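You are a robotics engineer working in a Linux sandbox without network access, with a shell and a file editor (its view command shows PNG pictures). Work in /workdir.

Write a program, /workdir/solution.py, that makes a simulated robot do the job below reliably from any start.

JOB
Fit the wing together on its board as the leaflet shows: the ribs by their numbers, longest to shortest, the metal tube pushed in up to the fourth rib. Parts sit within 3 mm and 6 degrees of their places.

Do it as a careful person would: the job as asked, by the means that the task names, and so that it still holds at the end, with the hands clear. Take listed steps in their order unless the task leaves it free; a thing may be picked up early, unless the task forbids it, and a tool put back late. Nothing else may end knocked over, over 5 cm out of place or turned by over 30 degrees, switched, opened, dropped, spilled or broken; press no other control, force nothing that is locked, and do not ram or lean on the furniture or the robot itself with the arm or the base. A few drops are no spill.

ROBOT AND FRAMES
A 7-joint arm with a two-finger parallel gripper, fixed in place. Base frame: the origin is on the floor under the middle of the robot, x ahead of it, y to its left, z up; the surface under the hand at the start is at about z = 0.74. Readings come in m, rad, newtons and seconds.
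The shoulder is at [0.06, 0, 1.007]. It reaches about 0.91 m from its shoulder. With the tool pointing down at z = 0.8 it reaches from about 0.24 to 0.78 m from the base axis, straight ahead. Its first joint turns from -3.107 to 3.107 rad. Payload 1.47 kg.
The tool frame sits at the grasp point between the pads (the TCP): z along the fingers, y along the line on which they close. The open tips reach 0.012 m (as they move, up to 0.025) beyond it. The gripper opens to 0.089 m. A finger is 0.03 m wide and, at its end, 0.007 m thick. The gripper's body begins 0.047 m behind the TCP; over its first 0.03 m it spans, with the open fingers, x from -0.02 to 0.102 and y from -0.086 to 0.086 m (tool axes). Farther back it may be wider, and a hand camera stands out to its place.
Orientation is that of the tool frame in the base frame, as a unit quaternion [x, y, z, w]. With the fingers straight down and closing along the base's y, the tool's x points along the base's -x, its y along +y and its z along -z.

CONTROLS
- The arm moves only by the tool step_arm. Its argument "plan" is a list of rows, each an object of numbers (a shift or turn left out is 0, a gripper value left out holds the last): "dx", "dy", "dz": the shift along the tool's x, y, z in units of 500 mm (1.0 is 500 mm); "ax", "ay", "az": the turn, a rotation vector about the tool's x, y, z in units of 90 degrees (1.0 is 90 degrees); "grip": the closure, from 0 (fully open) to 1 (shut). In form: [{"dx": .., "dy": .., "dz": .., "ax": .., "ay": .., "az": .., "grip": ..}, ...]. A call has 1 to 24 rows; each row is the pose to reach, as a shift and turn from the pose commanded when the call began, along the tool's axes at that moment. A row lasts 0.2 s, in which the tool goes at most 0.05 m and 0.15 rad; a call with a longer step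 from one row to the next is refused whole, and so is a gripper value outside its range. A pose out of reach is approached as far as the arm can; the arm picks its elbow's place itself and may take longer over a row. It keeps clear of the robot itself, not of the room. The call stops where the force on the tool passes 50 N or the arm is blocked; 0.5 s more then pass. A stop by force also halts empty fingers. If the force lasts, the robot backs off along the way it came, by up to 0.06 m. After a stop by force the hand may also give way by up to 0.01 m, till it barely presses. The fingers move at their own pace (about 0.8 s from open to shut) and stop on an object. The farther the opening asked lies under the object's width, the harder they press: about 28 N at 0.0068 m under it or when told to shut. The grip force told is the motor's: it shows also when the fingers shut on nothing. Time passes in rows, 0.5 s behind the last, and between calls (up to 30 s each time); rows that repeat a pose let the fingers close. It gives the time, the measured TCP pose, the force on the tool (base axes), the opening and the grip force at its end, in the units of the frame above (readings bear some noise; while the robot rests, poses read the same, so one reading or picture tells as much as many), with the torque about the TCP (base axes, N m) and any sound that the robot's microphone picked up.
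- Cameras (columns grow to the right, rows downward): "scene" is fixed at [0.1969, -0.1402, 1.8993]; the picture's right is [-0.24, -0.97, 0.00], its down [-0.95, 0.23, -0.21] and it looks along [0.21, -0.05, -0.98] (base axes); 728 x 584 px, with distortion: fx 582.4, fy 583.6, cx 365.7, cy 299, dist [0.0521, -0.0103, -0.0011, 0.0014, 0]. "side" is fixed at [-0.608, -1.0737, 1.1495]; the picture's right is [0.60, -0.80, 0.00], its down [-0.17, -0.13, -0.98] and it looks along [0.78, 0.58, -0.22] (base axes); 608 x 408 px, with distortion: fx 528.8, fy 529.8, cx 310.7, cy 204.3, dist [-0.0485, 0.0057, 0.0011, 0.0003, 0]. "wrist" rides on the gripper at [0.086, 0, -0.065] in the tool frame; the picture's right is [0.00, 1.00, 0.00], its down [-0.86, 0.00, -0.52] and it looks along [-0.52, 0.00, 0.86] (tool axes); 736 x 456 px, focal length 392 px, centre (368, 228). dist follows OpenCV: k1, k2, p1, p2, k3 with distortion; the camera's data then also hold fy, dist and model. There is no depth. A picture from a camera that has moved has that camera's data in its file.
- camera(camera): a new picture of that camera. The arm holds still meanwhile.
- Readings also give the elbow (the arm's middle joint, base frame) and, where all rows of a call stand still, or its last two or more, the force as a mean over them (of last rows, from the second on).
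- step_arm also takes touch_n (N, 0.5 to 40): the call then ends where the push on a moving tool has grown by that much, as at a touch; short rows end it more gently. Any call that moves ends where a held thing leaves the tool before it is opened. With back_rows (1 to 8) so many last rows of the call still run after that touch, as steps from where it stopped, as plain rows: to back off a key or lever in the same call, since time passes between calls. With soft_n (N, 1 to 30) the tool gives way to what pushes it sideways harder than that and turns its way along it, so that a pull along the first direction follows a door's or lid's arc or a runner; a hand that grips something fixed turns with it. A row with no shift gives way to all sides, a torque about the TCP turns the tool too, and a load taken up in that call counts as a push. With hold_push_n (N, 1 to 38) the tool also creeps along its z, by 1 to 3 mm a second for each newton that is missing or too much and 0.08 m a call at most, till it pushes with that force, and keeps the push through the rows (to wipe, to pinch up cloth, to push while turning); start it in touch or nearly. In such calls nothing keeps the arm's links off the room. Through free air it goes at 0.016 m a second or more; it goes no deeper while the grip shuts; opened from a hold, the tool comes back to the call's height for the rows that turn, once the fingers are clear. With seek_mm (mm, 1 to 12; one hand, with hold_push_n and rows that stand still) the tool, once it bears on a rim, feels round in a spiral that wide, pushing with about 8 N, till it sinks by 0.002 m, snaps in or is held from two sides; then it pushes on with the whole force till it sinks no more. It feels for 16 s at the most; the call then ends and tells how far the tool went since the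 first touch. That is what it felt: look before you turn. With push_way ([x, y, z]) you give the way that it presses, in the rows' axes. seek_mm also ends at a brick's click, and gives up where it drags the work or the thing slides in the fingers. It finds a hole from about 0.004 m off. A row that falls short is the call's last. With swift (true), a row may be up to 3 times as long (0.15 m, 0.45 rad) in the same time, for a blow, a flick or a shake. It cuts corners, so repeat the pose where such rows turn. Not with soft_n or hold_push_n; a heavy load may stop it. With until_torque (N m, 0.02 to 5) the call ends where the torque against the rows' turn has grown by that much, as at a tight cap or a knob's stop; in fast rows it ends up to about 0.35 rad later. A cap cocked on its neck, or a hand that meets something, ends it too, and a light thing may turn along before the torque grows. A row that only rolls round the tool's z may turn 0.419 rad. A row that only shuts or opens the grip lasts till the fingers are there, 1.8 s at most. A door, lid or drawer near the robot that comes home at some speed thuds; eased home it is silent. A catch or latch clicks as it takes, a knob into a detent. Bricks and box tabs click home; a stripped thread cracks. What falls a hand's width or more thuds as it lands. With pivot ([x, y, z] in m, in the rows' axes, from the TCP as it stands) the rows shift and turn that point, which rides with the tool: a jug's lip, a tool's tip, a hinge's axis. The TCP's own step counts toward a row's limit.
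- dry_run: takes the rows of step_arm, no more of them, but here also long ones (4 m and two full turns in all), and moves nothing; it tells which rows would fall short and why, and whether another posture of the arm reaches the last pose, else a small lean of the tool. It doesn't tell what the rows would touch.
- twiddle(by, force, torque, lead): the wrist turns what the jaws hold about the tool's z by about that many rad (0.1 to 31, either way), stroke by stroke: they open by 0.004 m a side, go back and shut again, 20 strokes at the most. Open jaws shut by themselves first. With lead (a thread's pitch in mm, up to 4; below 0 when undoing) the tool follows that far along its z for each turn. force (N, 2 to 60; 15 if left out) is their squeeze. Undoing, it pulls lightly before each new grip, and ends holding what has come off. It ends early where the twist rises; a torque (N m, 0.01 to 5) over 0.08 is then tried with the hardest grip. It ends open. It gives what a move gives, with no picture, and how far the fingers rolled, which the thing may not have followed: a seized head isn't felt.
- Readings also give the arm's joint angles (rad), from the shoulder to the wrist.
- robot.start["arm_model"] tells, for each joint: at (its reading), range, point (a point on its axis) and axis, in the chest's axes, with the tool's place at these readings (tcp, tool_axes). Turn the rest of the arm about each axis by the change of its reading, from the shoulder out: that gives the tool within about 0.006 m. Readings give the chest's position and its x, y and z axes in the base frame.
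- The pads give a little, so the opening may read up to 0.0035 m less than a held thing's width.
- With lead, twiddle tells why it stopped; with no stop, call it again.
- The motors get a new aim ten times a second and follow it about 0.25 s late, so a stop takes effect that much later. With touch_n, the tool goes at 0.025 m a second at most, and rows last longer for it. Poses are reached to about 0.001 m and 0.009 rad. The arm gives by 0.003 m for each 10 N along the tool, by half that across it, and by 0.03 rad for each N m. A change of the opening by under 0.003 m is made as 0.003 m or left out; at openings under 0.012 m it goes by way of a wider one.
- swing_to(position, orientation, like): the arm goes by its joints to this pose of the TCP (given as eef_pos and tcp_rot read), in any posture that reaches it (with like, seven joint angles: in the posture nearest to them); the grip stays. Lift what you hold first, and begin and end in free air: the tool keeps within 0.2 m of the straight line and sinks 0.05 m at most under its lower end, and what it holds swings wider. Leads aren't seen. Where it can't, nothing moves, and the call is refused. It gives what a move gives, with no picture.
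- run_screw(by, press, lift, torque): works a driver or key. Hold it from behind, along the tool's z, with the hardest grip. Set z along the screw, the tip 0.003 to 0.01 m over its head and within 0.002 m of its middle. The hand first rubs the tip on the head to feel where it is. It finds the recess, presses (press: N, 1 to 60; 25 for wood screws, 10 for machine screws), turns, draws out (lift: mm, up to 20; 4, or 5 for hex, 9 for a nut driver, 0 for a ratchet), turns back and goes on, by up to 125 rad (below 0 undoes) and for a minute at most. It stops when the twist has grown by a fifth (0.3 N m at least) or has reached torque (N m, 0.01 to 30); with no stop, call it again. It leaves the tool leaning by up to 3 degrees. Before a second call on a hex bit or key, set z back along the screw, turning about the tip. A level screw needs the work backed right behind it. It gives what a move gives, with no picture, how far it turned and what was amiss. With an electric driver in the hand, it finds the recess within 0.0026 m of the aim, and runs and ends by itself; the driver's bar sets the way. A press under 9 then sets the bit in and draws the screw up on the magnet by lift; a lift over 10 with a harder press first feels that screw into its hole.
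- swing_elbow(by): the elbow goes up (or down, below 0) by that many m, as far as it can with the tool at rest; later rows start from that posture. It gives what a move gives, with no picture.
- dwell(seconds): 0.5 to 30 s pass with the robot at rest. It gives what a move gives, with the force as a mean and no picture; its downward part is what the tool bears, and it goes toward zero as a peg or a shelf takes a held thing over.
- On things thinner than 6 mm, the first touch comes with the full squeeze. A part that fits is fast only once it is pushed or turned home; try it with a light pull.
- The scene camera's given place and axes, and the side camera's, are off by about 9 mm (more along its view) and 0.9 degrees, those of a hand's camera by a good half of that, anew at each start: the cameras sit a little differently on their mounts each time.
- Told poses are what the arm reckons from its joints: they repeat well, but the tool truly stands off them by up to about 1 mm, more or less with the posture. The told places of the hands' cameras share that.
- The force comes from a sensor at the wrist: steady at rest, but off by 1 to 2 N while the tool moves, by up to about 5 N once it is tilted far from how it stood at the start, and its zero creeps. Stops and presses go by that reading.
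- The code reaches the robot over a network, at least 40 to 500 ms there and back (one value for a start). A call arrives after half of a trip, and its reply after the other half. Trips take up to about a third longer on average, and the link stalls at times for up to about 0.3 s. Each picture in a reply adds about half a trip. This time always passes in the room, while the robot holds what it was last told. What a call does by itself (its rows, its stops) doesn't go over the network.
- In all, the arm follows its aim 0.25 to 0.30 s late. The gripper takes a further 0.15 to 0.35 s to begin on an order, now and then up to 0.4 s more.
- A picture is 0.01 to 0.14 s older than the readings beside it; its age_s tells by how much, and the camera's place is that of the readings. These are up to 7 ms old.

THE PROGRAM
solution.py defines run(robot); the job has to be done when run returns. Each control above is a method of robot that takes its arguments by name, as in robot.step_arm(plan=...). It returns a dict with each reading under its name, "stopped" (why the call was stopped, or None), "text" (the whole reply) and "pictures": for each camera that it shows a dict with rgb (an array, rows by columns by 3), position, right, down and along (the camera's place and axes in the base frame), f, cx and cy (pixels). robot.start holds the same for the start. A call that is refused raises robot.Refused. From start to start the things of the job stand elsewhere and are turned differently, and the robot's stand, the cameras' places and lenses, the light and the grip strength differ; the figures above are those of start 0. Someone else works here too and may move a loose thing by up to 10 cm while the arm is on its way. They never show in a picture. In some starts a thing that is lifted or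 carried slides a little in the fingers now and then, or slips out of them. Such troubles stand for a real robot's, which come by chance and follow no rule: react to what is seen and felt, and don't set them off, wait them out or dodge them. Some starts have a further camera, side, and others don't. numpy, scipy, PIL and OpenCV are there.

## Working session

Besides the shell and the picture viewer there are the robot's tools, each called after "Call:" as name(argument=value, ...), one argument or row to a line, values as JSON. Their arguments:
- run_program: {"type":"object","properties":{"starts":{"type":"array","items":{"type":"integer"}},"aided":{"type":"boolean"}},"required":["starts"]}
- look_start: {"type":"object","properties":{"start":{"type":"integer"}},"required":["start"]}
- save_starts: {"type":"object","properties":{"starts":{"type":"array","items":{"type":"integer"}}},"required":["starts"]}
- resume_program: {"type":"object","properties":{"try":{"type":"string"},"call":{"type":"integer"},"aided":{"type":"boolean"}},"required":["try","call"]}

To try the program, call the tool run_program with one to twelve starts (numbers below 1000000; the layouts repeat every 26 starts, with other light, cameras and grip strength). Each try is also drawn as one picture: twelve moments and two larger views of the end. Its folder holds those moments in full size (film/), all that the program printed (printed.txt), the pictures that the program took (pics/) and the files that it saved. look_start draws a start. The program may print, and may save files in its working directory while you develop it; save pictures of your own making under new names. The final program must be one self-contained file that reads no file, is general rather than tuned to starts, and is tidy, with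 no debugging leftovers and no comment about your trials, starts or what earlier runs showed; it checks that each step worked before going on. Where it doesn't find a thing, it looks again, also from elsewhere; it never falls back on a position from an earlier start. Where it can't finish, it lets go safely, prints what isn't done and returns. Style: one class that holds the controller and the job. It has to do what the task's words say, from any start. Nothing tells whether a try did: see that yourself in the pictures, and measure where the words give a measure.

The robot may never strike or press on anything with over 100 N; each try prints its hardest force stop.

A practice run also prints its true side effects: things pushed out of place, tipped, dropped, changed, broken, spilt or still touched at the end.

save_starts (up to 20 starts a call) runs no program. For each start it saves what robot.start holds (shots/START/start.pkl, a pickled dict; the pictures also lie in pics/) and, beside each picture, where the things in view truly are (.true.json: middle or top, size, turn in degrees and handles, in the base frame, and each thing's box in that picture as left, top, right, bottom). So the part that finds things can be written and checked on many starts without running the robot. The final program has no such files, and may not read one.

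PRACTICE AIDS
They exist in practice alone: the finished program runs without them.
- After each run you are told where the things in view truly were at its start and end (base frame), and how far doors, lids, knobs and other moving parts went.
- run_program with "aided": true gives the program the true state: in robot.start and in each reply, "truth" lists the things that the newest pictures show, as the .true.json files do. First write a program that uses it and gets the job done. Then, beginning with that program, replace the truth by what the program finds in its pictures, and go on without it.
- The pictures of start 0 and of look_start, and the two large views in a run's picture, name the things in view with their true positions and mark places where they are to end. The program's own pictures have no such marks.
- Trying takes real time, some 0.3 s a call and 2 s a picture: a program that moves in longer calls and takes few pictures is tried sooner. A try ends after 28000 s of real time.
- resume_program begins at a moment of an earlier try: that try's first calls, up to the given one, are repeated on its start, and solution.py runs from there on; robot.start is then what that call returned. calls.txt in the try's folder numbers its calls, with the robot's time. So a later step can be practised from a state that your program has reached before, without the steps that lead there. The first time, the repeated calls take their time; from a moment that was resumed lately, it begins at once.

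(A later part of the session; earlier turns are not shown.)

```bash
cd /workdir && grep -n '^\[' runs/040_start155/log.txt | sed -n '/carbon/,$p' | cut -c1-220; cat runs/040_start155/printed.txt
```

```text
500:[659] ===== carbon spar
505:[668] guesses [(1.56, array([722.,  95.]))]
510:[678] measured carbon spar 0 [721.1  93.3 753.1] ypr[64.  0.  0.] 0.77 True
511:[678] grip 0.0 [ 0.   0.  26.7] ypr[  0.   0. 180.] [721.1  93.3 779.8] ypr[ 64.   0. 180.] 6.0
516:[686] hover [ 0.  -0.2 -0.   0.  -0.  -1.6] 186
524:[701] board [ 0.39  0.   -0.02  0.01  0.01  0.12] 73
525:[701] in hand [-0.   -0.13 -0.    0.    0.   -0.5 ] 39
528:[705] lowered [ 0.4 -0.8 -9.9  2.6 -2.2  0.7]
531:[710] lowered [ 0.8  0.1 -2.   3.4 -0.4  0.7]
538:[719] pressed 0.5
544:[728] pressed 0.6
550:[738] board [-0.34 -0.31 -0.08  0.05 -0.04  1.43] 238
551:[738] crept 2.0
564:[762] board [ 0.09  0.11 -0.11  0.06 -0.07  0.55] 247
565:[762] crept 0.2
570:[768] board [ 0.2   0.34  0.15  0.05 -0.04 -1.25] 361
571:[768] inspected carbon spar [ 0.3 -0.   0.   0.   0.   0. ] 124 0.3
572:[768] ===== tip block
577:[775] guesses [(1.94, array([127., 475.]))]
582:[781] measured tip block 0 [131.  474.2 741.1] ypr[55.9  0.  -0. ] 0.96 True
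583:[781] grip 0.0 [ 0.   0.  35.7] ypr[  0.   0. 180.] [131.  474.2 776.8] ypr[ 55.9   0.  180. ] 30.0
588:[788] hover [ 0.1  0.9 -0.7  0.   0.  -0. ] 206
595:[801] board [ 0.46 -0.13  0.01  0.03 -0.02  1.88] 117
596:[801] in hand [-0.21 -0.17 -0.   -0.   -0.   -1.59] 137
599:[804] lowered [  0.6   0.  -14.4  -1.5   1.1   0.8]
602:[807] lowered [  0.6   0.2 -14.2  -1.5   1.1   0.8]
605:[811] lowered [ 0.3 -0.2 -9.9 -1.5  1.1  0.8]
612:[821] pressed 0.7
618:[829] board [-0.21 -0.65  0.27  0.01 -0.23  1.64] 245
619:[829] inspected tip block [ 0.4 -0.2  0.1  0.  -0.  -1.8] 152 0.6
620:[829] ===== tube
625:[837] guesses [(1.72, array([823.,  44.]))]
630:[844] measured tube 0 [822.4  44.2 753.1] ypr[64.  0.  0.] 0.7 True
631:[844] grip 2.99 [-36.5   0.   25.4] ypr[  0.  -20.1 180. ] [804.4  12.4 778.7] ypr[ 66.1 -19.9 173.9] 8.0
637:[855] hover [ 0.  -0.2 -0.   0.  -0.  -0.4] 59
647:[876] poked 0 0 [-130.8    0.5    0.6]
652:[883] poked 0 1.4 [-130.7   -0.1    2.3]
657:[890] poked 0 -1.4 [-130.6   -0.1   -0.8]
662:[897] poked 0 2.8 [-130.6    0.2    2.9]
667:[904] poked 0 4.2 [-130.7    0.     4.4]
676:[927] poked 0 5.6 [-39.6   0.9   5.4]
683:[936] board [-1.33  0.04  0.04 -0.01  0.17  0.26] 350
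692:[959] pushed -2.7
699:[970] board [ 2.29  0.1   0.16 -0.03  0.1  -1.56] 355
708:[991] pushed -0.5
711:[994] ===== leading edge
716:[1000] board [-0.65  0.3   0.15  0.    0.04 -0.27] 295
717:[1000] inspected leading edge [-0.  -0.1 -0.2 -0.   3.5 -1.8] 216 0.8
718:[1000] ===== trailing edge
723:[1005] board [ 0.03 -0.04  0.16 -0.17  0.09 -0.73] 315
724:[1005] inspected trailing edge [ 0.   0.  -0.9 -0.  -0.4  0.2] 175 0.9
725:[1005] ===== carbon spar
730:[1012] board [-0.58 -0.33 -0.07  0.05 -0.04  1.66] 230
731:[1012] crept 1.2
732:[1012] ===== tip block
737:[1017] board [ 0.42  0.05  0.19 -0.   -0.15  1.13] 256
738:[1017] inspected tip block [ 0.2 -0.4 -0.   0.  -0.  11.5] 150 1.1
rear spar: it slipped out of the fingers
The wing is assembled.
```

```bash
cd /workdir && grep -n '^\[' runs/040_start151/log.txt | sed -n '/== rib 1/,$p' | grep -v ' board \| in rack' | cut -c1-200; cat runs/040_start151/printed.txt
```

```text
276:[353] ===== rib 1
297:[369] grip 0.0 [10.   0.  31.6] ypr[  0.   0. 180.] [192.2 659.7 775.6] ypr[  40.5    0.  -180. ] 4.0
302:[376] hover [-0.  -0.1 -0.  -0.   0.   0. ] 125
310:[388] in hand [ 0.19  0.09  0.   -0.   -0.   -0.82] 68
313:[393] lowered [ 0.5 -0.  -0.4  1.9  0.7  2. ]
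321:[401] inspected rib 1 [ 0.  -0.   0.5 -0.   2.5  0.5] 152 0.6
322:[401] ===== rib 2
323:[401] grip 0.0 [ 7.   0.  31.6] ypr[  0.   0. 180.] [240.5 598.4 775.6] ypr[ 40.5   0.  180. ] 4.0
328:[407] hover [ 0.3  0.   0.1  0.  -0.  -0.9] 89
336:[417] in hand [ 0.75  0.09 -0.   -0.    0.   -0.36] 68
339:[421] lowered [ 0.2  0.1 -3.  -0.  -1.9 -0.3]
347:[429] inspected rib 2 [-0.  -0.4  0.3 -0.  -6.  -3. ] 136 1.0
348:[429] ===== rib 3
349:[429] grip 0.68 [-0.2  0.  33.7] ypr[  0.   -9.7 180. ] [150.7 692.6 777.7] ypr[ 40.5  -9.7 180. ] 4.0
354:[435] hover [ 0.3  0.   0.2 -0.   0.   1. ] 76
362:[448] in hand [-0.23 -0.01  0.    0.    0.    0.81] 83
365:[453] lowered [ 0.7  0.1 -0.4  3.5  1.8 -3.1]
373:[460] inspected rib 3 [ 0.   0.   0.2 -0.   0.3  2.1] 120 0.3
374:[460] ===== rib 4
375:[460] grip 0.0 [ 1.   0.  31.6] ypr[  0.   0. 180.] [269.6 555.1 775.6] ypr[  40.5    0.  -180. ] 4.0
380:[465] hover [ 0.3 -0.5 -0.   0.  -0.   0.1] 86
388:[476] in hand [ 0.14  0.15 -0.   -0.    0.    0.38] 73
391:[481] lowered [ 0.  -0.1 -0.6  2.7 -0.9  4.2]
399:[488] inspected rib 4 [-0.  -0.3  0.5 -0.  -0.7 -1.8] 142 0.7
400:[488] ===== rib 5
401:[488] grip 0.0 [ 0.   0.  31.6] ypr[  0.   0. 180.] [201.6 633.5 775.6] ypr[  40.5    0.  -180. ] 4.0
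406:[495] hover [ 0.3 -0.  -0.   0.  -0.   1. ] 78
414:[508] in hand [-0.03  0.16  0.   -0.   -0.   -0.36] 65
417:[513] lowered [ 0.6 -0.2 -0.4 -4.1 -0.3 -1.8]
425:[520] inspected rib 5 [-0.  -0.3  0.3 -0.  -8.7 -0.5] 133 0.9
426:[520] ===== rib 6
427:[520] grip 0.04 [-6.   0.  31.6] ypr[  0.   0. 180.] [163.2 669.1 775.6] ypr[  40.5    0.  -180. ] 4.0
432:[527] hover [-0.1  0.1  0.2  0.   0.   2.2] 64
440:[541] in hand [ 0.37  0.12  0.   -0.   -0.   -0.42] 76
443:[546] lowered [ 0.5 -0.1 -0.5  1.9 -1.7  0.9]
451:[554] inspected rib 6 [ 0.  -0.1  0.  -0.  -1.4  0.9] 114 0.2
452:[554] ===== rib 7
453:[554] grip 0.0 [ 0.   0.  31.6] ypr[  0.   0. 180.] [252.  574.2 775.6] ypr[  40.6    0.  -180. ] 4.0
458:[560] hover [ 0.3 -0.2  0.1  0.  -0.   2.4] 54
466:[572] in hand [-0.02  0.2   0.   -0.   -0.   -1.3 ] 60
469:[577] lowered [ 0.   0.1 -0.6  0.   0.   1.8]
477:[583] inspected rib 7 [-0.  -0.3  0.3 -0.  -9.7 -0.5] 113 0.9
478:[583] ===== rib 8
479:[583] grip 0.0 [ 0.   0.  31.6] ypr[  0.   0. 180.] [218.4 613.7 775.6] ypr[  40.5    0.  -180. ] 4.0
484:[591] hover [ 0.  -0.3  0.  -0.   0.   3.4] 39
490:[599] TROUBLE rib 8 it slipped out of the fingers
493:[602] ===== rib 8
498:[607] guesses [(1.97, array([229., 600.]))]
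507:[621] identified rib 8 90 [228.3 596.5 751. ] ypr[17.3 -0.  -0.1] 0.91
508:[621] grip 5.85 [-58.3   5.   23.9] ypr[  0.   0. 180.] [171.2 583.9 774.8] ypr[ 17.3   0.  180. ] 10.7
513:[630] hover [ 0.1 -0.5 -0.2 -0.  -0.   0.5] 142
518:[637] TROUBLE rib 8 it slipped out of the fingers
521:[640] ===== rib 8
526:[646] guesses [(1.98, array([225., 610.]))]
535:[661] identified rib 8 90 [223.4 605.6 750.7] ypr[23.3  0.  -0.3] 0.92
536:[661] grip 5.85 [-58.3   5.   23.9] ypr[  0.   0. 180.] [167.8 587.2 774.6] ypr[ 23.3   0.  180. ] 10.7
541:[671] hover [-0.3 -0.1  0.1 -0.  -0.   0. ] 143
549:[684] in hand [ 1.14  1.7  -0.   -0.   -0.   -1.07] 10
552:[688] lowered [ 0.6  0.3  2.1 -2.3  4.7  1.6]
555:[691] TROUBLE rib 8 it had fallen over and is laid down again
558:[694] ===== rib 8
563:[699] guesses [(1.77, array([663.,  -7.])), (1.85, array([548., 217.])), (1.76, array([635., 146.])), (1.67, array([764.,  65.])), (1.46, array([729., -12.])), (1.67, array([702., 139.])), (1.57, 
572:[716] identified rib 8 90 [545.8 210.2 773.2] ypr[49.6 -2.   0.2] 0.93
573:[716] grip 0.0 [ 5.7  0.  24. ] ypr[  0.   0. 180.] [548.9 213.9 797.3] ypr[ 49.6  -2.  180. ] 20.6
578:[723] hover [ 0.1  0.4  0.1 -0.  -0.   1.2] 162
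589:[743] tipped 104 4.0
594:[751] in hand [-1.32  0.31  0.   -0.   -0.    0.76] 31
597:[755] lowered [-0.   0.  -4.7 -0.6  2.5 -1.6]
606:[763] inspected rib 8 [  0.   -0.    5.7  -0.  -34.9   1.3] 91 7.7
612:[767] inspected rib 8 [  0.    0.1   5.8  -0.  -30.1   1. ] 95 7.5
613:[767] TROUBLE rib 8 it does not sit in its place
616:[770] ===== rib 8
621:[775] guesses [(1.79, array([664.,  -6.])), (1.71, array([613., 126.])), (1.7, array([757.,  72.])), (1.42, array([731., -12.])), (1.65, array([560., 207.])), (1.58, array([703., 140.])), (1.53, a
630:[791] identified rib 8 0 [558.5 205.4 766.5] ypr[45.6 -0.9 -0.1] 0.75
631:[791] grip 0.0 [ 0.   0.  31.6] ypr[  0.   0. 180.] [558.1 205.1 798. ] ypr[ 45.6  -0.9 180. ] 4.0
636:[798] hover [ 0.9  0.1  0.5  0.  -0.   0.7] 129
644:[807] in hand [-0.    0.18  0.   -0.   -0.   -1.05] 59
647:[812] lowered [ 0.6 -0.2 -2.1 -2.3  3.3  2.4]
655:[818] inspected rib 8 [-0.  -0.2  0.5 -0.  -4.  -0.4] 114 0.7
656:[818] ===== leading edge
662:[823] inspected leading edge [-0.  -0.2 -0.1 -0.   3.4 -0.4] 229 0.8
663:[823] ===== trailing edge
669:[828] inspected trailing edge [-0.  -0.1 -0.7  0.   1.6  0.3] 188 1.0
670:[828] ===== rib 1
676:[832] inspected rib 1 [ 0.  -0.3  0.1 -0.  -3.6  2. ] 151 0.5
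677:[832] ===== rib 2
683:[836] inspected rib 2 [ 0.  -0.2  0.2 -0.  -3.1  2.5] 130 0.4
684:[836] ===== rib 3
690:[841] inspected rib 3 [ 0.  -0.2  0.1 -0.  -5.   1.2] 131 0.5
691:[841] ===== rib 4
697:[845] inspected rib 4 [ 0.  -0.2  0.  -0.  -4.3  1.5] 129 0.4
698:[845] ===== rib 5
704:[849] inspected rib 5 [ 0.  -0.1  0.1 -0.  -4.6  1.6] 122 0.4
705:[849] ===== rib 6
711:[854] inspected rib 6 [ 0.  -0.1 -0.1 -0.  -4.5  2. ] 114 0.4
712:[854] ===== rib 7
718:[858] inspected rib 7 [ 0.   0.  -0.1 -0.  -4.1  2.7] 107 0.4
719:[858] ===== rib 8
725:[863] inspected rib 8 [-0.  -0.2  0.4 -0.  -4.8 -0.3] 112 0.7
726:[863] ===== carbon spar
731:[869] guesses [(1.59, array([672.,  78.]))]
736:[876] measured carbon spar 0 [672.   77.8 751.5] ypr[40.  0.  0.] 0.78 True
737:[876] grip 0.0 [ 0.   0.  26.7] ypr[  0.   0. 180.] [672.   77.8 778.2] ypr[ 40.   0. 180.] 6.0
742:[883] hover [-0.  -0.8 -0.   0.  -0.  -0.5] 176
751:[895] in hand [ 0.    0.06 -0.   -0.    0.   -0.29] 36
754:[899] lowered [ 0.3 -0.2 -4.1 -2.5  8.5 -3.8]
761:[908] pressed 2.2
767:[918] pressed 0.6
774:[927] crept 1.2
780:[933] inspected carbon spar [1.2 0.  0.  0.  0.  0. ] 135 1.3
781:[933] ===== tip block
786:[939] guesses [(1.69, array([159., 443.]))]
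791:[946] measured tip block 0 [155.5 438.8 739.5] ypr[-112.3   -0.     0. ] 0.97 True
792:[946] grip 1.45 [-0.  -0.  35.7] ypr[180.   0. 180.] [155.5 438.8 775.2] ypr[ 67.7   0.  180. ] 30.0
797:[953] hover [ 0.5  0.2  0.2 -0.   0.   0.3] 206
806:[968] in hand [ 0.14 -0.05  0.    0.   -0.   -0.17] 96
809:[971] lowered [ -0.2  -1.  -10.4   1.    1.4   4.5]
816:[984] pressed 0.8
823:[992] inspected tip block [ 0.4 -0.3  0.   0.   0.   1.4] 180 0.6
824:[992] ===== tube
829:[999] guesses [(1.79, array([745.,  -8.]))]
834:[1008] measured tube 0 [745.3  -9.3 751.5] ypr[40.2  0.   0. ] 0.72 True
835:[1008] grip 0.0 [-28.    0.   23.8] ypr[  0.   0. 180.] [723.9 -27.3 775.3] ypr[ 40.2   0.  180. ] 8.0
840:[1016] hover [  0.    0.2  -0.    0.   -0.  -11.8] 34
850:[1036] poked 0 0 [-130.9    0.     0.1]
855:[1042] poked 0 1.4 [-130.8    0.2    1.8]
860:[1049] poked 0 -1.4 [-131.    -0.1   -0.8]
865:[1055] poked 0 2.8 [-130.8   -0.1    3.3]
870:[1062] poked 0 4.2 [-130.5   -0.     4.7]
879:[1083] poked 0 5.6 [-40.5  -0.3   5.8]
895:[1115] pushed -1.8
898:[1118] ===== leading edge
904:[1124] inspected leading edge [-0.  -0.2 -0.1 -0.   3.6 -0.1] 223 0.7
905:[1124] ===== trailing edge
911:[1128] inspected trailing edge [ 0.   0.  -0.4  0.   1.4  0.1] 178 0.7
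912:[1128] ===== carbon spar
918:[1135] crept 2.5
932:[1157] crept 0.3
933:[1157] ===== tip block
939:[1162] inspected tip block [ 0.2 -0.3 -0.  -0.  -0.   1.5] 153 0.5
rear spar: it slipped out of the fingers
leading edge: the fingers did not get round it
rib 8: it slipped out of the fingers
rib 8: it slipped out of the fingers
rib 8: it had fallen over and is laid down again
rib 8: it does not sit in its place
The wing is assembled.
```

```bash
cd /workdir && sed -n '572,740p' runs/040_start155/log.txt | cut -c1-260 | sed -n '50,170p'; cat off2.py
```

```text
   ~832.3 at [ 717.1   12.9 1070.3] h1 e[ 0.1  0.4  0.3 -1.4 -2.5  0.5] F[1.4, 1.8, 0.2] M[-0.28, 0.21, -0.18] o89.0 g0.1  
   ~835.0 at [ 717.1   12.9 1070.3] h1 e[ 0.4 -0.4 -0.6  0.4  3.8  1. ] F[0.9, 1.8, 0.5] M[-0.27, 0.18, -0.18] o89.0 g0.0 swing 
   ~836.0 at [ 717.1   12.9 1070.3] h1 e[ 0.4 -0.3 -0.4 -1.5  1.9  0.5] F[1.0, 1.7, 0.4] M[-0.25, 0.18, -0.17] o89.0 g0.0  
   #pic 82 e[ 0.4 -0.3 -0.4 -1.3  2.9  2. ] j[0.539, 0.26, -0.585, 1.679, 0.225, 0.705, -0.14]
[837] guesses [(1.72, array([823.,  44.]))]
   ~840.9 at [751.4  80.6 865. ] h-27 e[-0.1  0.5 -0.  -1.8  1.   3.7] F[1.4, 2.1, 2.0] M[-0.07, 0.35, -0.39] o89.0 g0.1  
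   ~841.9 at [751.4  80.6 865. ] h-27 e[-0.1  0.5 -0.1 -1.8  1.   3.7] F[1.5, 2.1, 2.1] M[-0.07, 0.37, -0.4] o89.0 g0.0 swing 
   ~843.0 at [751.4  80.6 814.3] h-27 e[ 0.5  0.6  0.1 -2.   2.   4.1] F[1.6, 2.0, 1.9] M[-0.09, 0.34, -0.39] o89.0 g0.1  
   #pic 83 e[-0.   0.7  0.2 -1.9  0.3  5.7] j[1.107, 1.243, -1.028, 1.859, 0.372, -0.129, 0.929]
[844] measured tube 0 [822.4  44.2 753.1] ypr[64.  0.  0.] 0.7 True
[844] grip 2.99 [-36.5   0.   25.4] ypr[  0.  -20.1 180. ] [804.4  12.4 778.7] ypr[ 66.1 -19.9 173.9] 8.0
   ~847.2 at [751.4  80.6 835. ] h-27 e[ 0.  -0.   0.2 -1.8  1.   3.7] F[1.2, 2.0, 1.8] M[-0.1, 0.31, -0.37] o89.0 g0.1  
   ~851.1 at [788.3 -10.7 865. ] h66 e[ 0.4 -0.2  0.2  4.3 -0.8  0. ] F[0.5, 1.0, -0.1] M[-0.16, 0.08, -0.03] o17.3 g0.0  
   ~853.0 at [788.3 -10.7 865. ] h66 e[ 0.8 -0.4 -0.3  2.4 -4.7 -2.2] F[0.7, 0.6, -0.6] M[-0.09, 0.1, -0.02] o17.3 g0.1 swing 
   ~853.9 at [788.3 -10.7 827.3] h66 e[ 1.1  1.6 -3.3 -6.1  1.8 -4.5] F[0.5, 0.0, 1.0] M[-0.07, 0.12, -0.01] o17.3 g0.1  
   #pic 84 e[ 0.3  0.  -0.2 -1.5  2.  -2. ] j[-0.152, 0.915, 0.105, 1.166, 0.279, 0.866, -1.395]
[855] hover [ 0.  -0.2 -0.   0.  -0.  -0.4] 59
   ~856.5 at [804.5  12.4 806.7] h66 e[ 0.3  0.5  0.4  1.3 -0.4  1.9] F[0.5, 0.7, 0.0] M[-0.11, 0.1, -0.02] o17.3 g0.0  
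   ~858.6 at [804.5  12.4 778.7] h66 e[-0.1  0.   0.9  1.3 -0.4  1.9] F[0.5, 0.7, -0.1] M[-0.12, 0.09, -0.02] o17.3 g0.1 {'touch_n': 5} 
   ~860.4 at [804.5  12.4 778.7] h66 e[-0.   0.2  0.6 -0.4 -1.5  1.6] F[0.5, 0.7, -0.1] M[-0.12, 0.1, -0.02] o8.0 g27.8  
   ~861.9 at [804.5  12.4 808.7] h66 e[ 0.4  0.7 -0.7 -0.4 -1.5  1.6] F[0.5, 0.7, -0.6] M[-0.11, 0.08, -0.03] o8.0 g27.8  
   ~867.5 at [266.9 413.3 819.9] h-32 e[-0.5  0.   0.4  0.6  4.2  2.2] F[0.8, 1.1, 1.0] M[-0.14, 0.18, -0.09] o8.0 g28.3  
   ~869.7 at [246.3 515.  808.3] h-45 e[ 0.1 -0.4  0.2 -0.4 -2.7  1.4] F[0.7, 0.9, 1.3] M[-0.1, 0.17, -0.07] o8.0 g27.6  
   ~871.0 at [246.3 515.  793.7] h-45 e[-0.3 -0.2 -0.3  0.3 -0.9  1.6] F[0.2, 1.0, 1.7] M[-0.18, 0.1, -0.11] o8.0 g28.0  
   ~872.2 at [249.1 512.1 793.7] h-45 e[ 0.3 -0.4  0.1 -0.4 -2.7  1.4] F[0.4, 0.9, 1.3] M[-0.1, 0.13, -0.07] o8.0 g27.3 {'touch_n': 2} 
   ~876.2 at [255.5 505.8 793.7] h-45 e[-3.4 -0.6 -1.6 -0.4 -2.7  1.4] F[-0.2, 1.5, 1.3] M[-0.05, 0.17, -0.07] o8.0 g27.8 {'touch_n': 2} stopped in row 16: the force on the tool changed by as much as was asked; the commanded pose now lies on the row's line, as
[876] poked 0 0 [-130.8    0.5    0.6]
   ~877.3 at [246.3 515.  793.7] h-45 e[ 0.6 -0.5  0.1 -0.4 -2.7  1.4] F[0.7, 0.6, 1.3] M[-0.05, 0.18, -0.07] o8.0 g27.4  
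   ~878.2 at [246.3 515.  795.1] h-45 e[ 0.5 -0.6  0.6 -0.4 -2.7  1.4] F[0.5, 0.9, 1.1] M[-0.1, 0.13, -0.07] o8.0 g27.7  
   ~879.4 at [249.1 512.1 795.1] h-45 e[ 0.3 -0.6 -0.5  1.4 -3.5  1.8] F[0.7, 0.9, 1.2] M[-0.11, 0.17, -0.08] o8.0 g27.8 {'touch_n': 2} 
   ~883.1 at [255.5 505.8 795.1] h-45 e[-3.2  0.1 -1.8 -0.9 -4.4 -0.5] F[-0.2, 1.5, 1.1] M[-0.04, 0.16, -0.05] o8.0 g27.2 {'touch_n': 2} stopped in row 15: the force on the tool changed by as much as was asked; the commanded pose now lies on the row's line, as
[883] poked 0 1.4 [-130.7   -0.1    2.3]
   ~884.2 at [246.3 515.  795.1] h-45 e[ 0.1 -0.4  0.3 -0.4 -2.7  1.4] F[0.6, 1.1, 1.3] M[-0.12, 0.16, -0.08] o8.0 g28.5  
   ~885.2 at [246.3 515.  792.3] h-45 e[ 0.4 -0.4 -0.3  0.3 -0.9  1.6] F[0.6, 0.8, 2.1] M[-0.16, 0.09, -0.08] o8.0 g27.6  
   ~886.3 at [249.1 512.1 792.3] h-45 e[-0.2 -0.1 -0.1 -0.4 -2.7  1.4] F[0.6, 0.9, 1.2] M[-0.09, 0.17, -0.07] o8.0 g27.8 {'touch_n': 2} 
   ~890.0 at [255.5 505.8 792.3] h-45 e[-3.2  0.1 -1.5 -1.2 -4.6  1.3] F[-0.1, 1.7, 1.3] M[-0.1, 0.17, -0.08] o8.0 g28.0 {'touch_n': 2} stopped in row 15: the force on the tool changed by as much as was asked; the commanded pose now lies on the row's line, as 
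[890] poked 0 -1.4 [-130.6   -0.1   -0.8]
   ~891.2 at [246.3 515.  792.3] h-45 e[ 0.1 -0.3 -0.  -0.4 -2.7  1.4] F[0.7, 0.9, 1.2] M[-0.09, 0.17, -0.08] o8.0 g28.3  
   ~892.1 at [246.3 515.  796.5] h-45 e[ 0.5 -0.3  0.1 -0.4 -2.7  1.4] F[0.3, 0.6, 1.8] M[-0.02, 0.14, -0.05] o8.0 g27.6  
   ~893.2 at [249.1 512.1 796.5] h-45 e[ 0.1 -0.6  0.4 -0.4 -2.7  1.4] F[0.6, 0.8, 1.1] M[-0.09, 0.16, -0.07] o8.0 g27.8 {'touch_n': 2} 
   ~897.2 at [255.5 505.8 796.5] h-45 e[-3.4 -0.3 -1.1 -0.4 -2.7  1.4] F[0.1, 1.3, 1.5] M[-0.06, 0.19, -0.07] o8.0 g27.9 {'touch_n': 2} stopped in row 16: the force on the tool changed by as much as was asked; the commanded pose now lies on the row's line, as 
[897] poked 0 2.8 [-130.6    0.2    2.9]
   ~898.3 at [246.3 515.  796.5] h-45 e[-0.2 -0.5  0.3 -0.4 -2.7  1.4] F[0.7, 0.5, 1.2] M[-0.04, 0.19, -0.07] o8.0 g27.8  
   ~899.3 at [246.3 515.  797.9] h-45 e[ 0.2 -0.4  0.3 -0.4 -2.7  1.4] F[0.7, 0.9, 1.5] M[-0.08, 0.19, -0.08] o8.0 g28.4  
   ~900.4 at [249.1 512.1 797.9] h-45 e[-0.2 -0.6 -0.1 -0.4 -2.7  1.4] F[0.5, 0.6, 1.4] M[-0.04, 0.15, -0.05] o8.0 g27.5 {'touch_n': 2} 
   ~904.4 at [255.5 505.8 797.9] h-45 e[-3.4 -0.  -1.2  1.  -5.2 -0.2] F[0.3, 1.5, 1.2] M[-0.05, 0.18, -0.04] o8.0 g28.5 {'touch_n': 2} stopped in row 16: the force on the tool changed by as much as was asked; the commanded pose now lies on the row's line, as 
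[904] poked 0 4.2 [-130.7    0.     4.4]
   ~905.5 at [246.3 515.  797.9] h-45 e[ 0.5 -0.2  0.5 -0.4 -2.7  1.4] F[0.7, 0.6, 1.4] M[-0.04, 0.17, -0.06] o8.0 g27.6  
   ~906.4 at [246.3 515.  799.3] h-45 e[ 0.5 -0.1 -0.1 -0.4 -2.7  1.4] F[0.9, 0.7, 1.6] M[-0.06, 0.22, -0.08] o8.0 g27.6  
   ~907.5 at [249.1 512.1 799.3] h-45 e[ 0.3 -0.5 -0.  -0.4 -2.7  1.4] F[0.7, 0.8, 1.3] M[-0.08, 0.18, -0.07] o8.0 g27.9 {'touch_n': 2} 
   ~912.1 at [255.5 505.8 799.3] h-45 e[-0.1 -0.6 -0.1 -0.4 -2.7  1.4] F[1.1, 0.6, 1.6] M[-0.07, 0.2, -0.08] o8.0 g28.3 {'touch_n': 2} 
   ~915.8 at [280.2 481.  799.3] h-45 e[ 0.6 -0.2  0.5 -0.4 -2.7  1.4] F[1.0, 0.8, 1.2] M[-0.1, 0.21, -0.08] o8.0 g28.0 {'touch_n': 2} 
   ~920.1 at [286.6 474.7 799.3] h-45 e[ 0.2 -0.1  0.  -0.4 -2.7  1.4] F[0.8, 0.8, 1.4] M[-0.07, 0.18, -0.07] o8.0 g27.2 {'touch_n': 2} 
   ~923.6 at [311.3 449.9 799.3] h-45 e[ 0.5 -0.3  0.4 -1.2 -4.6  1.3] F[0.5, 0.9, 1.2] M[-0.08, 0.17, -0.07] o8.0 g27.8 {'touch_n': 2} 
   ~926.8 at [316.8 444.4 799.3] h-45 e[ 0.5 -1.   0.7 -0.4 -2.7  1.4] F[0.5, 1.2, 1.2] M[-0.11, 0.17, -0.07] o8.0 g28.1 {'touch_n': 2} 
[927] poked 0 5.6 [-39.6   0.9   5.4]
   ~928.1 at [316.8 444.4 799.3] h-45 e[ 0.5 -0.8  0.7 -0.4 -2.7  1.4] F[0.5, 1.0, 1.4] M[-0.11, 0.15, -0.07] o16.0 g0.1  
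   ~929.6 at [316.8 444.4 844.3] h-45 e[ 0.2  0.2  0.1  1.7 -3.4 -0.1] F[0.9, 0.7, 1.2] M[-0.08, 0.18, -0.08] o16.0 g0.0  
   ~933.2 at [346.  358.9 908.3] h51 e[-0.4 -0.   0.4  0.1  0.5 -4.2] F[0.8, 0.6, -0.6] M[-0.07, 0.1, -0.02] o88.3 g0.0  
   ~934.2 at [346.  358.9 908.3] h51 e[-0.1 -0.   0.3 -1.1  0.4  0.1] F[0.7, 0.7, -0.5] M[-0.09, 0.1, -0.03] o88.3 g0.1 swing 
   ~935.1 at [346.  358.9 908.3] h51 e[-0.  -0.2  0.3 -1.1  0.4  0.1] F[0.7, 0.8, -0.5] M[-0.1, 0.1, -0.03] o88.3 g0.0  
   #pic 85 e[-0.  -0.2  0.3 -1.7  1.4 -0.1] j[1.813, -0.305, -1.026, 2.608, -0.89, 0.229, 0.665]
[936] board [-1.33  0.04  0.04 -0.01  0.17  0.26] 350
   ~940.9 at [248.4 512.8 865. ] h135 e[ 0.2  0.5  0.1  3.7 -1.5  2.9] F[0.0, -0.1, 1.2] M[0.01, 0.04, 0.0] o0.0 g22.6  
   ~942.4 at [248.4 512.8 865. ] h135 e[ 0.2  0.5 -0.3  1.5  3.7  2.9] F[0.5, -0.3, 1.1] M[0.03, 0.11, 0.0] o0.0 g22.6 swing 
   ~943.6 at [248.4 512.8 819.6] h135 e[-0.   0.5  0.2  3.4  2.9  2.9] F[0.3, -0.3, 1.1] M[0.04, 0.07, 0.0] o0.0 g22.9  
   ~944.5 at [248.4 512.8 819.6] h135 e[ 0.1  0.5 -0.2  1.5  3.7  2.9] F[0.2, -0.5, 1.1] M[0.06, 0.06, 0.01] o0.0 g22.2  
   ~946.8 at [248.4 512.8 789.6] h135 e[-0.1  0.3  0.2  3.4  2.9  2.9] F[0.4, -0.3, 1.1] M[0.04, 0.09, 0.01] o0.0 g22.8 {'touch_n': 4} 
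   ~952.4 at [289.6 471.6 789.6] h135 e[ 0.3  0.1 -0.3  1.5  3.7  2.9] F[0.3, -0.1, 1.0] M[0.01, 0.08, 0.0] o0.0 g21.9 {'touch_n': 2} 
   ~953.9 at [296.5 464.7 789.6] h135 e[-0.3  0.4 -0.3  1.5  3.7  2.9] F[0.3, 0.0, 0.8] M[-0.01, 0.08, 0.0] o0.0 g23.1 {'touch_n': 2} 
   ~959.1 at [302.1 459.1 789.6] h135 e[ 1.3  0.1 -0.6  1.5  3.7  2.9] F[-0.4, 0.6, 1.0] M[0.04, 0.11, 0.0] o0.0 g22.1 {'touch_n': 2} stopped in row 21: the force on the tool changed by as much as was asked; the commanded pose now lies on the row's line, as fa
[959] pushed -2.7
   ~960.2 at [297.  464.3 789.6] h135 e[-0.5  0.4 -0.4  1.5  3.7  2.9] F[0.5, -0.1, 1.1] M[0.01, 0.1, 0.0] o0.0 g22.4  
   ~961.9 at [297.  464.3 839.6] h135 e[-0.3 -0.   0.4  1.5  3.7  2.9] F[0.2, -0.4, 0.8] M[0.04, 0.06, 0.0] o0.0 g22.2  
   ~965.5 at [345.1 359.8 908.3] h52 e[ 0.2 -0.3 -0.7 -0.8  0.2 -3.7] F[0.7, 0.6, -0.6] M[-0.07, 0.09, -0.03] o89.0 g0.0  
   ~967.4 at [345.1 359.8 908.3] h52 e[ 0.7  0.5 -0.2  0.5  2.4  5.1] F[0.8, 0.6, -0.4] M[-0.08, 0.11, -0.01] o89.0 g0.0 swing 
   ~968.3 at [345.1 359.8 908.3] h52 e[ 0.5  0.4 -0.2 -2.1  3.2  4.4] F[0.7, 0.7, -0.4] M[-0.1, 0.1, -0.03] o89.0 g0.2  
   #pic 86 e[ 0.5  0.4 -0.2 -1.   3.4  5.6] j[0.028, -0.29, 0.983, 2.613, 0.852, 0.213, -0.634]
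[970] board [ 2.29  0.1   0.16 -0.03  0.1  -1.56] 355
   ~973.2 at [250.4 511.6 865. ] h135 e[ 0.4  0.3  0.3 -2.6 -1.1  3.2] F[0.5, -0.2, 0.9] M[0.03, 0.12, -0.01] o0.0 g21.4  
   ~975.3 at [250.4 511.6 865. ] h135 e[-0.2  0.3 -0.4  3.7 -1.5 -1.3] F[0.4, -0.2, 0.8] M[0.02, 0.09, -0.01] o0.0 g21.0 swing 
   ~976.5 at [250.4 511.6 819.6] h135 e[ 0.   0.3 -0.5  3.7 -1.5 -1.3] F[0.4, 0.0, 1.1] M[0.0, 0.08, -0.01] o0.0 g21.2  
   ~977.4 at [250.4 511.6 819.6] h135 e[-0.   0.2 -0.3  1.8 -0.8 -1.3] F[0.5, 0.0, 1.0] M[0.0, 0.09, -0.01] o0.0 g21.1  
   ~979.7 at [250.4 511.6 789.6] h135 e[ 0.4  0.6 -0.1  1.8 -0.8 -1.3] F[0.4, -0.1, 1.0] M[0.01, 0.08, 0.0] o0.0 g21.4 {'touch_n': 4} 
   ~985.2 at [291.6 470.3 789.6] h135 e[-0.3  0.3  0.1  1.8 -0.8 -1.3] F[0.2, -0.1, 0.9] M[0.0, 0.06, 0.0] o0.0 g20.9 {'touch_n': 3} 
   ~986.8 at [298.4 463.4 789.6] h135 e[-0.5  0.2  0.   1.8 -0.8 -1.3] F[0.3, -0.2, 1.1] M[0.02, 0.08, 0.0] o0.0 g20.5 {'touch_n': 3} 
   ~990.9 at [304.1 457.8 789.6] h135 e[ 3.5  0.3 -0.3  1.8 -0.8 -1.3] F[-0.2, 0.9, 1.2] M[-0.02, 0.1, -0.01] o0.0 g22.0 {'touch_n': 3} stopped in row 17: the force on the tool changed by as much as was asked; the commanded pose now lies on the row's line, as 
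[991] pushed -0.5
   ~991.8 at [297.4 464.5 789.6] h135 e[-0.5 -0.  -0.1  1.8 -0.8 -1.3] F[0.4, -0.1, 1.0] M[0.01, 0.08, -0.01] o0.0 g21.1  
   ~993.6 at [297.4 464.5 839.6] h135 e[ 0.   0.3 -0.6 -0.8 -1.8  1.3] F[0.3, -0.2, 0.8] M[0.02, 0.07, -0.01] o0.0 g21.5  
[994] ===== leading edge
   ~996.9 at [518.7 380.7 903.8] h43 e[ 0.1 -0.1 -0.2  2.6 -1.7 -1.8] F[0.3, 0.0, 0.6] M[-0.01, 0.09, -0.01] o89.0 g0.1  
   ~998.2 at [518.7 380.7 903.8] h43 e[ 0.3  0.1 -0.6 -2.5  0.5 -1.9] F[0.3, -0.1, 0.7] M[0.01, 0.08, -0.01] o89.0 g0.1 swing 
   ~999.1 at [518.7 380.7 903.8] h43 e[ 0.2  0.1 -0.1  0.1 -0.6 -1.8] F[0.3, -0.2, 0.9] M[0.01, 0.08, -0.01] o89.0 g0.0  
   #pic 87 e[ 0.2  0.1 -0.2 -0.6  0.5 -0.7] j[0.684, 0.442, 0.009, 1.649, -0.002, 1.002, -0.054]
[1000] board [-0.65  0.3   0.15  0.    0.04 -0.27] 295
[1000] inspected leading edge [-0.  -0.1 -0.2 -0.   3.5 -1.8] 216 0.8
[1000] ===== trailing edge
   ~1002.0 at [419.7 291.1 895.1] h50 e[-0.1 -0.4 -0.2 -0.5  6.9 -2.2] F[0.4, -0.2, 1.2] M[0.04, 0.09, -0.01] o89.0 g0.0  
   ~1003.0 at [419.7 291.1 895.1] h50 e[ 0.4  0.1 -0.1 -1.3  4.2 -0.3] F[0.3, -0.1, 1.1] M[0.02, 0.06, -0.01] o89.0 g0.1 swing 
   ~1003.9 at [419.7 291.1 895.1] h50 e[ 0.4  0.  -0.1 -1.3  4.2 -0.3] F[0.3, -0.1, 1.1] M[0.03, 0.07, -0.01] o89.0 g0.0  
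   #pic 88 e[ 0.4  0.1 -0.1 -0.2  4.4  1. ] j[0.66, 0.129, 0.03, 2.082, -0.026, 1.025, -0.178]
[1005] board [ 0.03 -0.04  0.16 -0.17  0.09 -0.73] 315
[1005] inspected trailing edge [ 0.   0.  -0.9 -0.  -0.4  0.2] 175 0.9
[1005] ===== carbon spar
   ~1007.4 at [369.4 403.1 875.4] h52 e[ 0.7  0.3 -0.3 -0.6 -1.3 -0.1] F[0.8, 1.0, -0.3] M[-0.11, 0.13, -0.04] o89.0 g0.1  
   ~1009.5 at [369.4 403.1 875.4] h52 e[-0.   0.6  0.3 -1.5  0.4 -0.3] F[0.7, 0.4, -0.5] M[-0.05, 0.11, -0.02] o89.0 g0.0 swing 
   ~1010.4 at [369.4 403.1 875.4] h52 e[ 0.1  0.4  0.4 -0.6 -1.3 -0.1] F[0.7, 0.7, -0.5] M[-0.09, 0.11, -0.03] o89.0 g0.0  
   #pic 89 e[ 0.   0.4  0.5 -2.5 -0.1  0.3] j[-0.267, 0.161, 1.072, 2.466, -0.819, 0.086, 0.642]
[1012] board [-0.58 -0.33 -0.07  0.05 -0.04  1.66] 230
[1012] crept 1.2
[1012] ===== tip block
   ~1014.2 at [532.3 178.3 865. ] h21 e[-0.1  0.4  0.3  1.1  0.7  2.3] F[0.9, 1.2, 0.7] M[-0.23, 0.2, -0.12] o89.0 g0.0  
   ~1015.1 at [532.3 178.3 865. ] h21 e[-0.2  0.1  0.  -0.8  0.3  1.7] F[0.9, 1.4, 0.2] M[-0.22, 0.17, -0.13] o89.0 g0.0 swing 
   ~1016.1 at [532.3 178.3 860.3] h21 e[ 0.7  0.1  0.2 -0.8  0.3  1.7] F[1.1, 1.2, 0.1] M[-0.2, 0.18, -0.12] o89.0 g0.1  
   #pic 90 e[0.7 0.1 0.2 0.6 0.9 4.2] j[-0.552, 0.161, 0.78, 2.47, -0.888, 0.031, 0.714]
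[1017] board [ 0.42  0.05  0.19 -0.   -0.15  1.13] 256
[1017] inspected tip block [ 0.2 -0.4 -0.   0.  -0.  11.5] 150 1.1
   ~1019.1 at [532.3 178.3 950. ] h21 e[ 0.  -1.   0.3 -0.5 -1.6  1.8] F[1.0, 1.7, -0.1] M[-0.23, 0.16, -0.13] o89.0 g0.1  
import pickle,numpy as np,cv2,time,glob,os,json
np.set_printoptions(suppress=True, linewidth=220, precision=2)
exec(''.join(open(f'/workdir/src/{n}.py').read() for n in ('a_geometry','b_vision','c_find')))
def raw(run,n): return pickle.load(open(f'/workdir/runs/{run}/p{n}.pkl','rb'))
def tile(ims,cols,name,scale=1):
    h,w=ims[0].shape[:2]; rows=(len(ims)+cols-1)//cols
    out=np.zeros((rows*h,cols*w,3),np.uint8)
    for i,im in enumerate(ims): out[i//cols*h:i//cols*h+im.shape[0],i%cols*w:i%cols*w+im.shape[1]]=im[:h,:w] if im.ndim==3 else im[:h,:w,None]
    if scale!=1: out=cv2.resize(out,None,fx=scale,fy=scale,interpolation=cv2.INTER_AREA)
    cv2.imwrite(f'/workdir/v/{name}.png',out[...,::-1])
def pics(run,ns,name,cols=2,scale=1):
    ims=[]
    for n in ns:
        im=np.array(raw(run,n)['picture']['rgb']).copy(); cv2.putText(im,str(n),(10,30),0,1,(255,0,0),2); ims.append(im)
    tile(ims,cols,name,scale)
PARTS=make_parts(); SHEET=prism(box_outline(235,.1),0,-210,210,50)
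SLAB=prism([(-117.5,-20),(117.5,-20),(117.5,0),(-117.5,0)],0,-210,210,50)
STARTS=[0,1,4,5,8,13,20,21,22,24,32,16]
def load(run,n,ref=None):
    r=raw(run,n); q=r if ref is None else raw(run,ref)
    v=make_view(r['picture'],r['position'],r['opening'],q['gains']); v.free=unhidden(v,q['mount']); v.camera=v.camera@q['mount']; v.seen=inverse(v.camera)
    v.board=paint(v,SHEET,v.seen@q['board']); v.B=q['board']; v.clear=v.free&~(cv2.dilate(paint(v,SLAB,v.seen@q['board']),np.ones((5,5),np.uint8))>cv2.erode(v.board,np.ones((5,5),np.uint8))); v.rgb=np.array(r['picture']['rgb']); v.raw=r; [setattr(p,'fitted',f) for p,(_,_,f) in zip(PARTS,r['parts'])]; v.wing,v.wood=wing_masks(v,PARTS,q['board']); v.name=f'{run[4:]}/{n}'
    return v
def truths(run,ns):
    out={}
    for n in ns:
        for t in raw(run,n)['truth'] or []:
            name={'joiner tube':'tube','wing tip block':'tip block'}.get(t['name'],t['name']); yaw=np.radians(t['yaw'])
            if name=='plywood rib': name='rib %d'%round((156-t['size'][1]*1000)/6+1); yaw+=np.pi/2
            if name=='tip block': yaw+=np.pi/2
            h=[p.height for p in PARTS if p.name==name]
            out[name]=pose(t['centre'][0]*1000,t['centre'][1]*1000,t['centre'][2]*1000-(h[0]/2 if h else 0),yaw)
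    return out
LINES=plan_lines(); JIG=joined(jig_blocks(PARTS))
RIM=prism([(-210,-117.5),(210,-117.5),(210,117.5),(-210,117.5)],2,-0.01,0,5)
def picno(run,pat):
    out=[];n=0
    for l in open(f'/workdir/runs/{run}/log.txt'):
        if '#pic' in l: n=int(l.split()[1])
        if pat in l: out.append(n)
    return out
def builder(run,n):
    exec(open('/workdir/src/d_robot.py').read(),globals())
    r=raw(run,n); d=WingBuilder.__new__(WingBuilder); d.parts=make_parts(); d.board=d.bench=r['board']; d.rack=r.get('rack'); d.rest_z=r.get('rest_z',752); d.note=lambda *a:None
    for p,(_,at,f) in zip(d.parts,r['parts']): p.pose,p.fitted=at,f
    d.jig=JIG; d.sheet=RIM; d.lines=LINES
    return d,[p for p in d.parts if not p.fitted][0]
```

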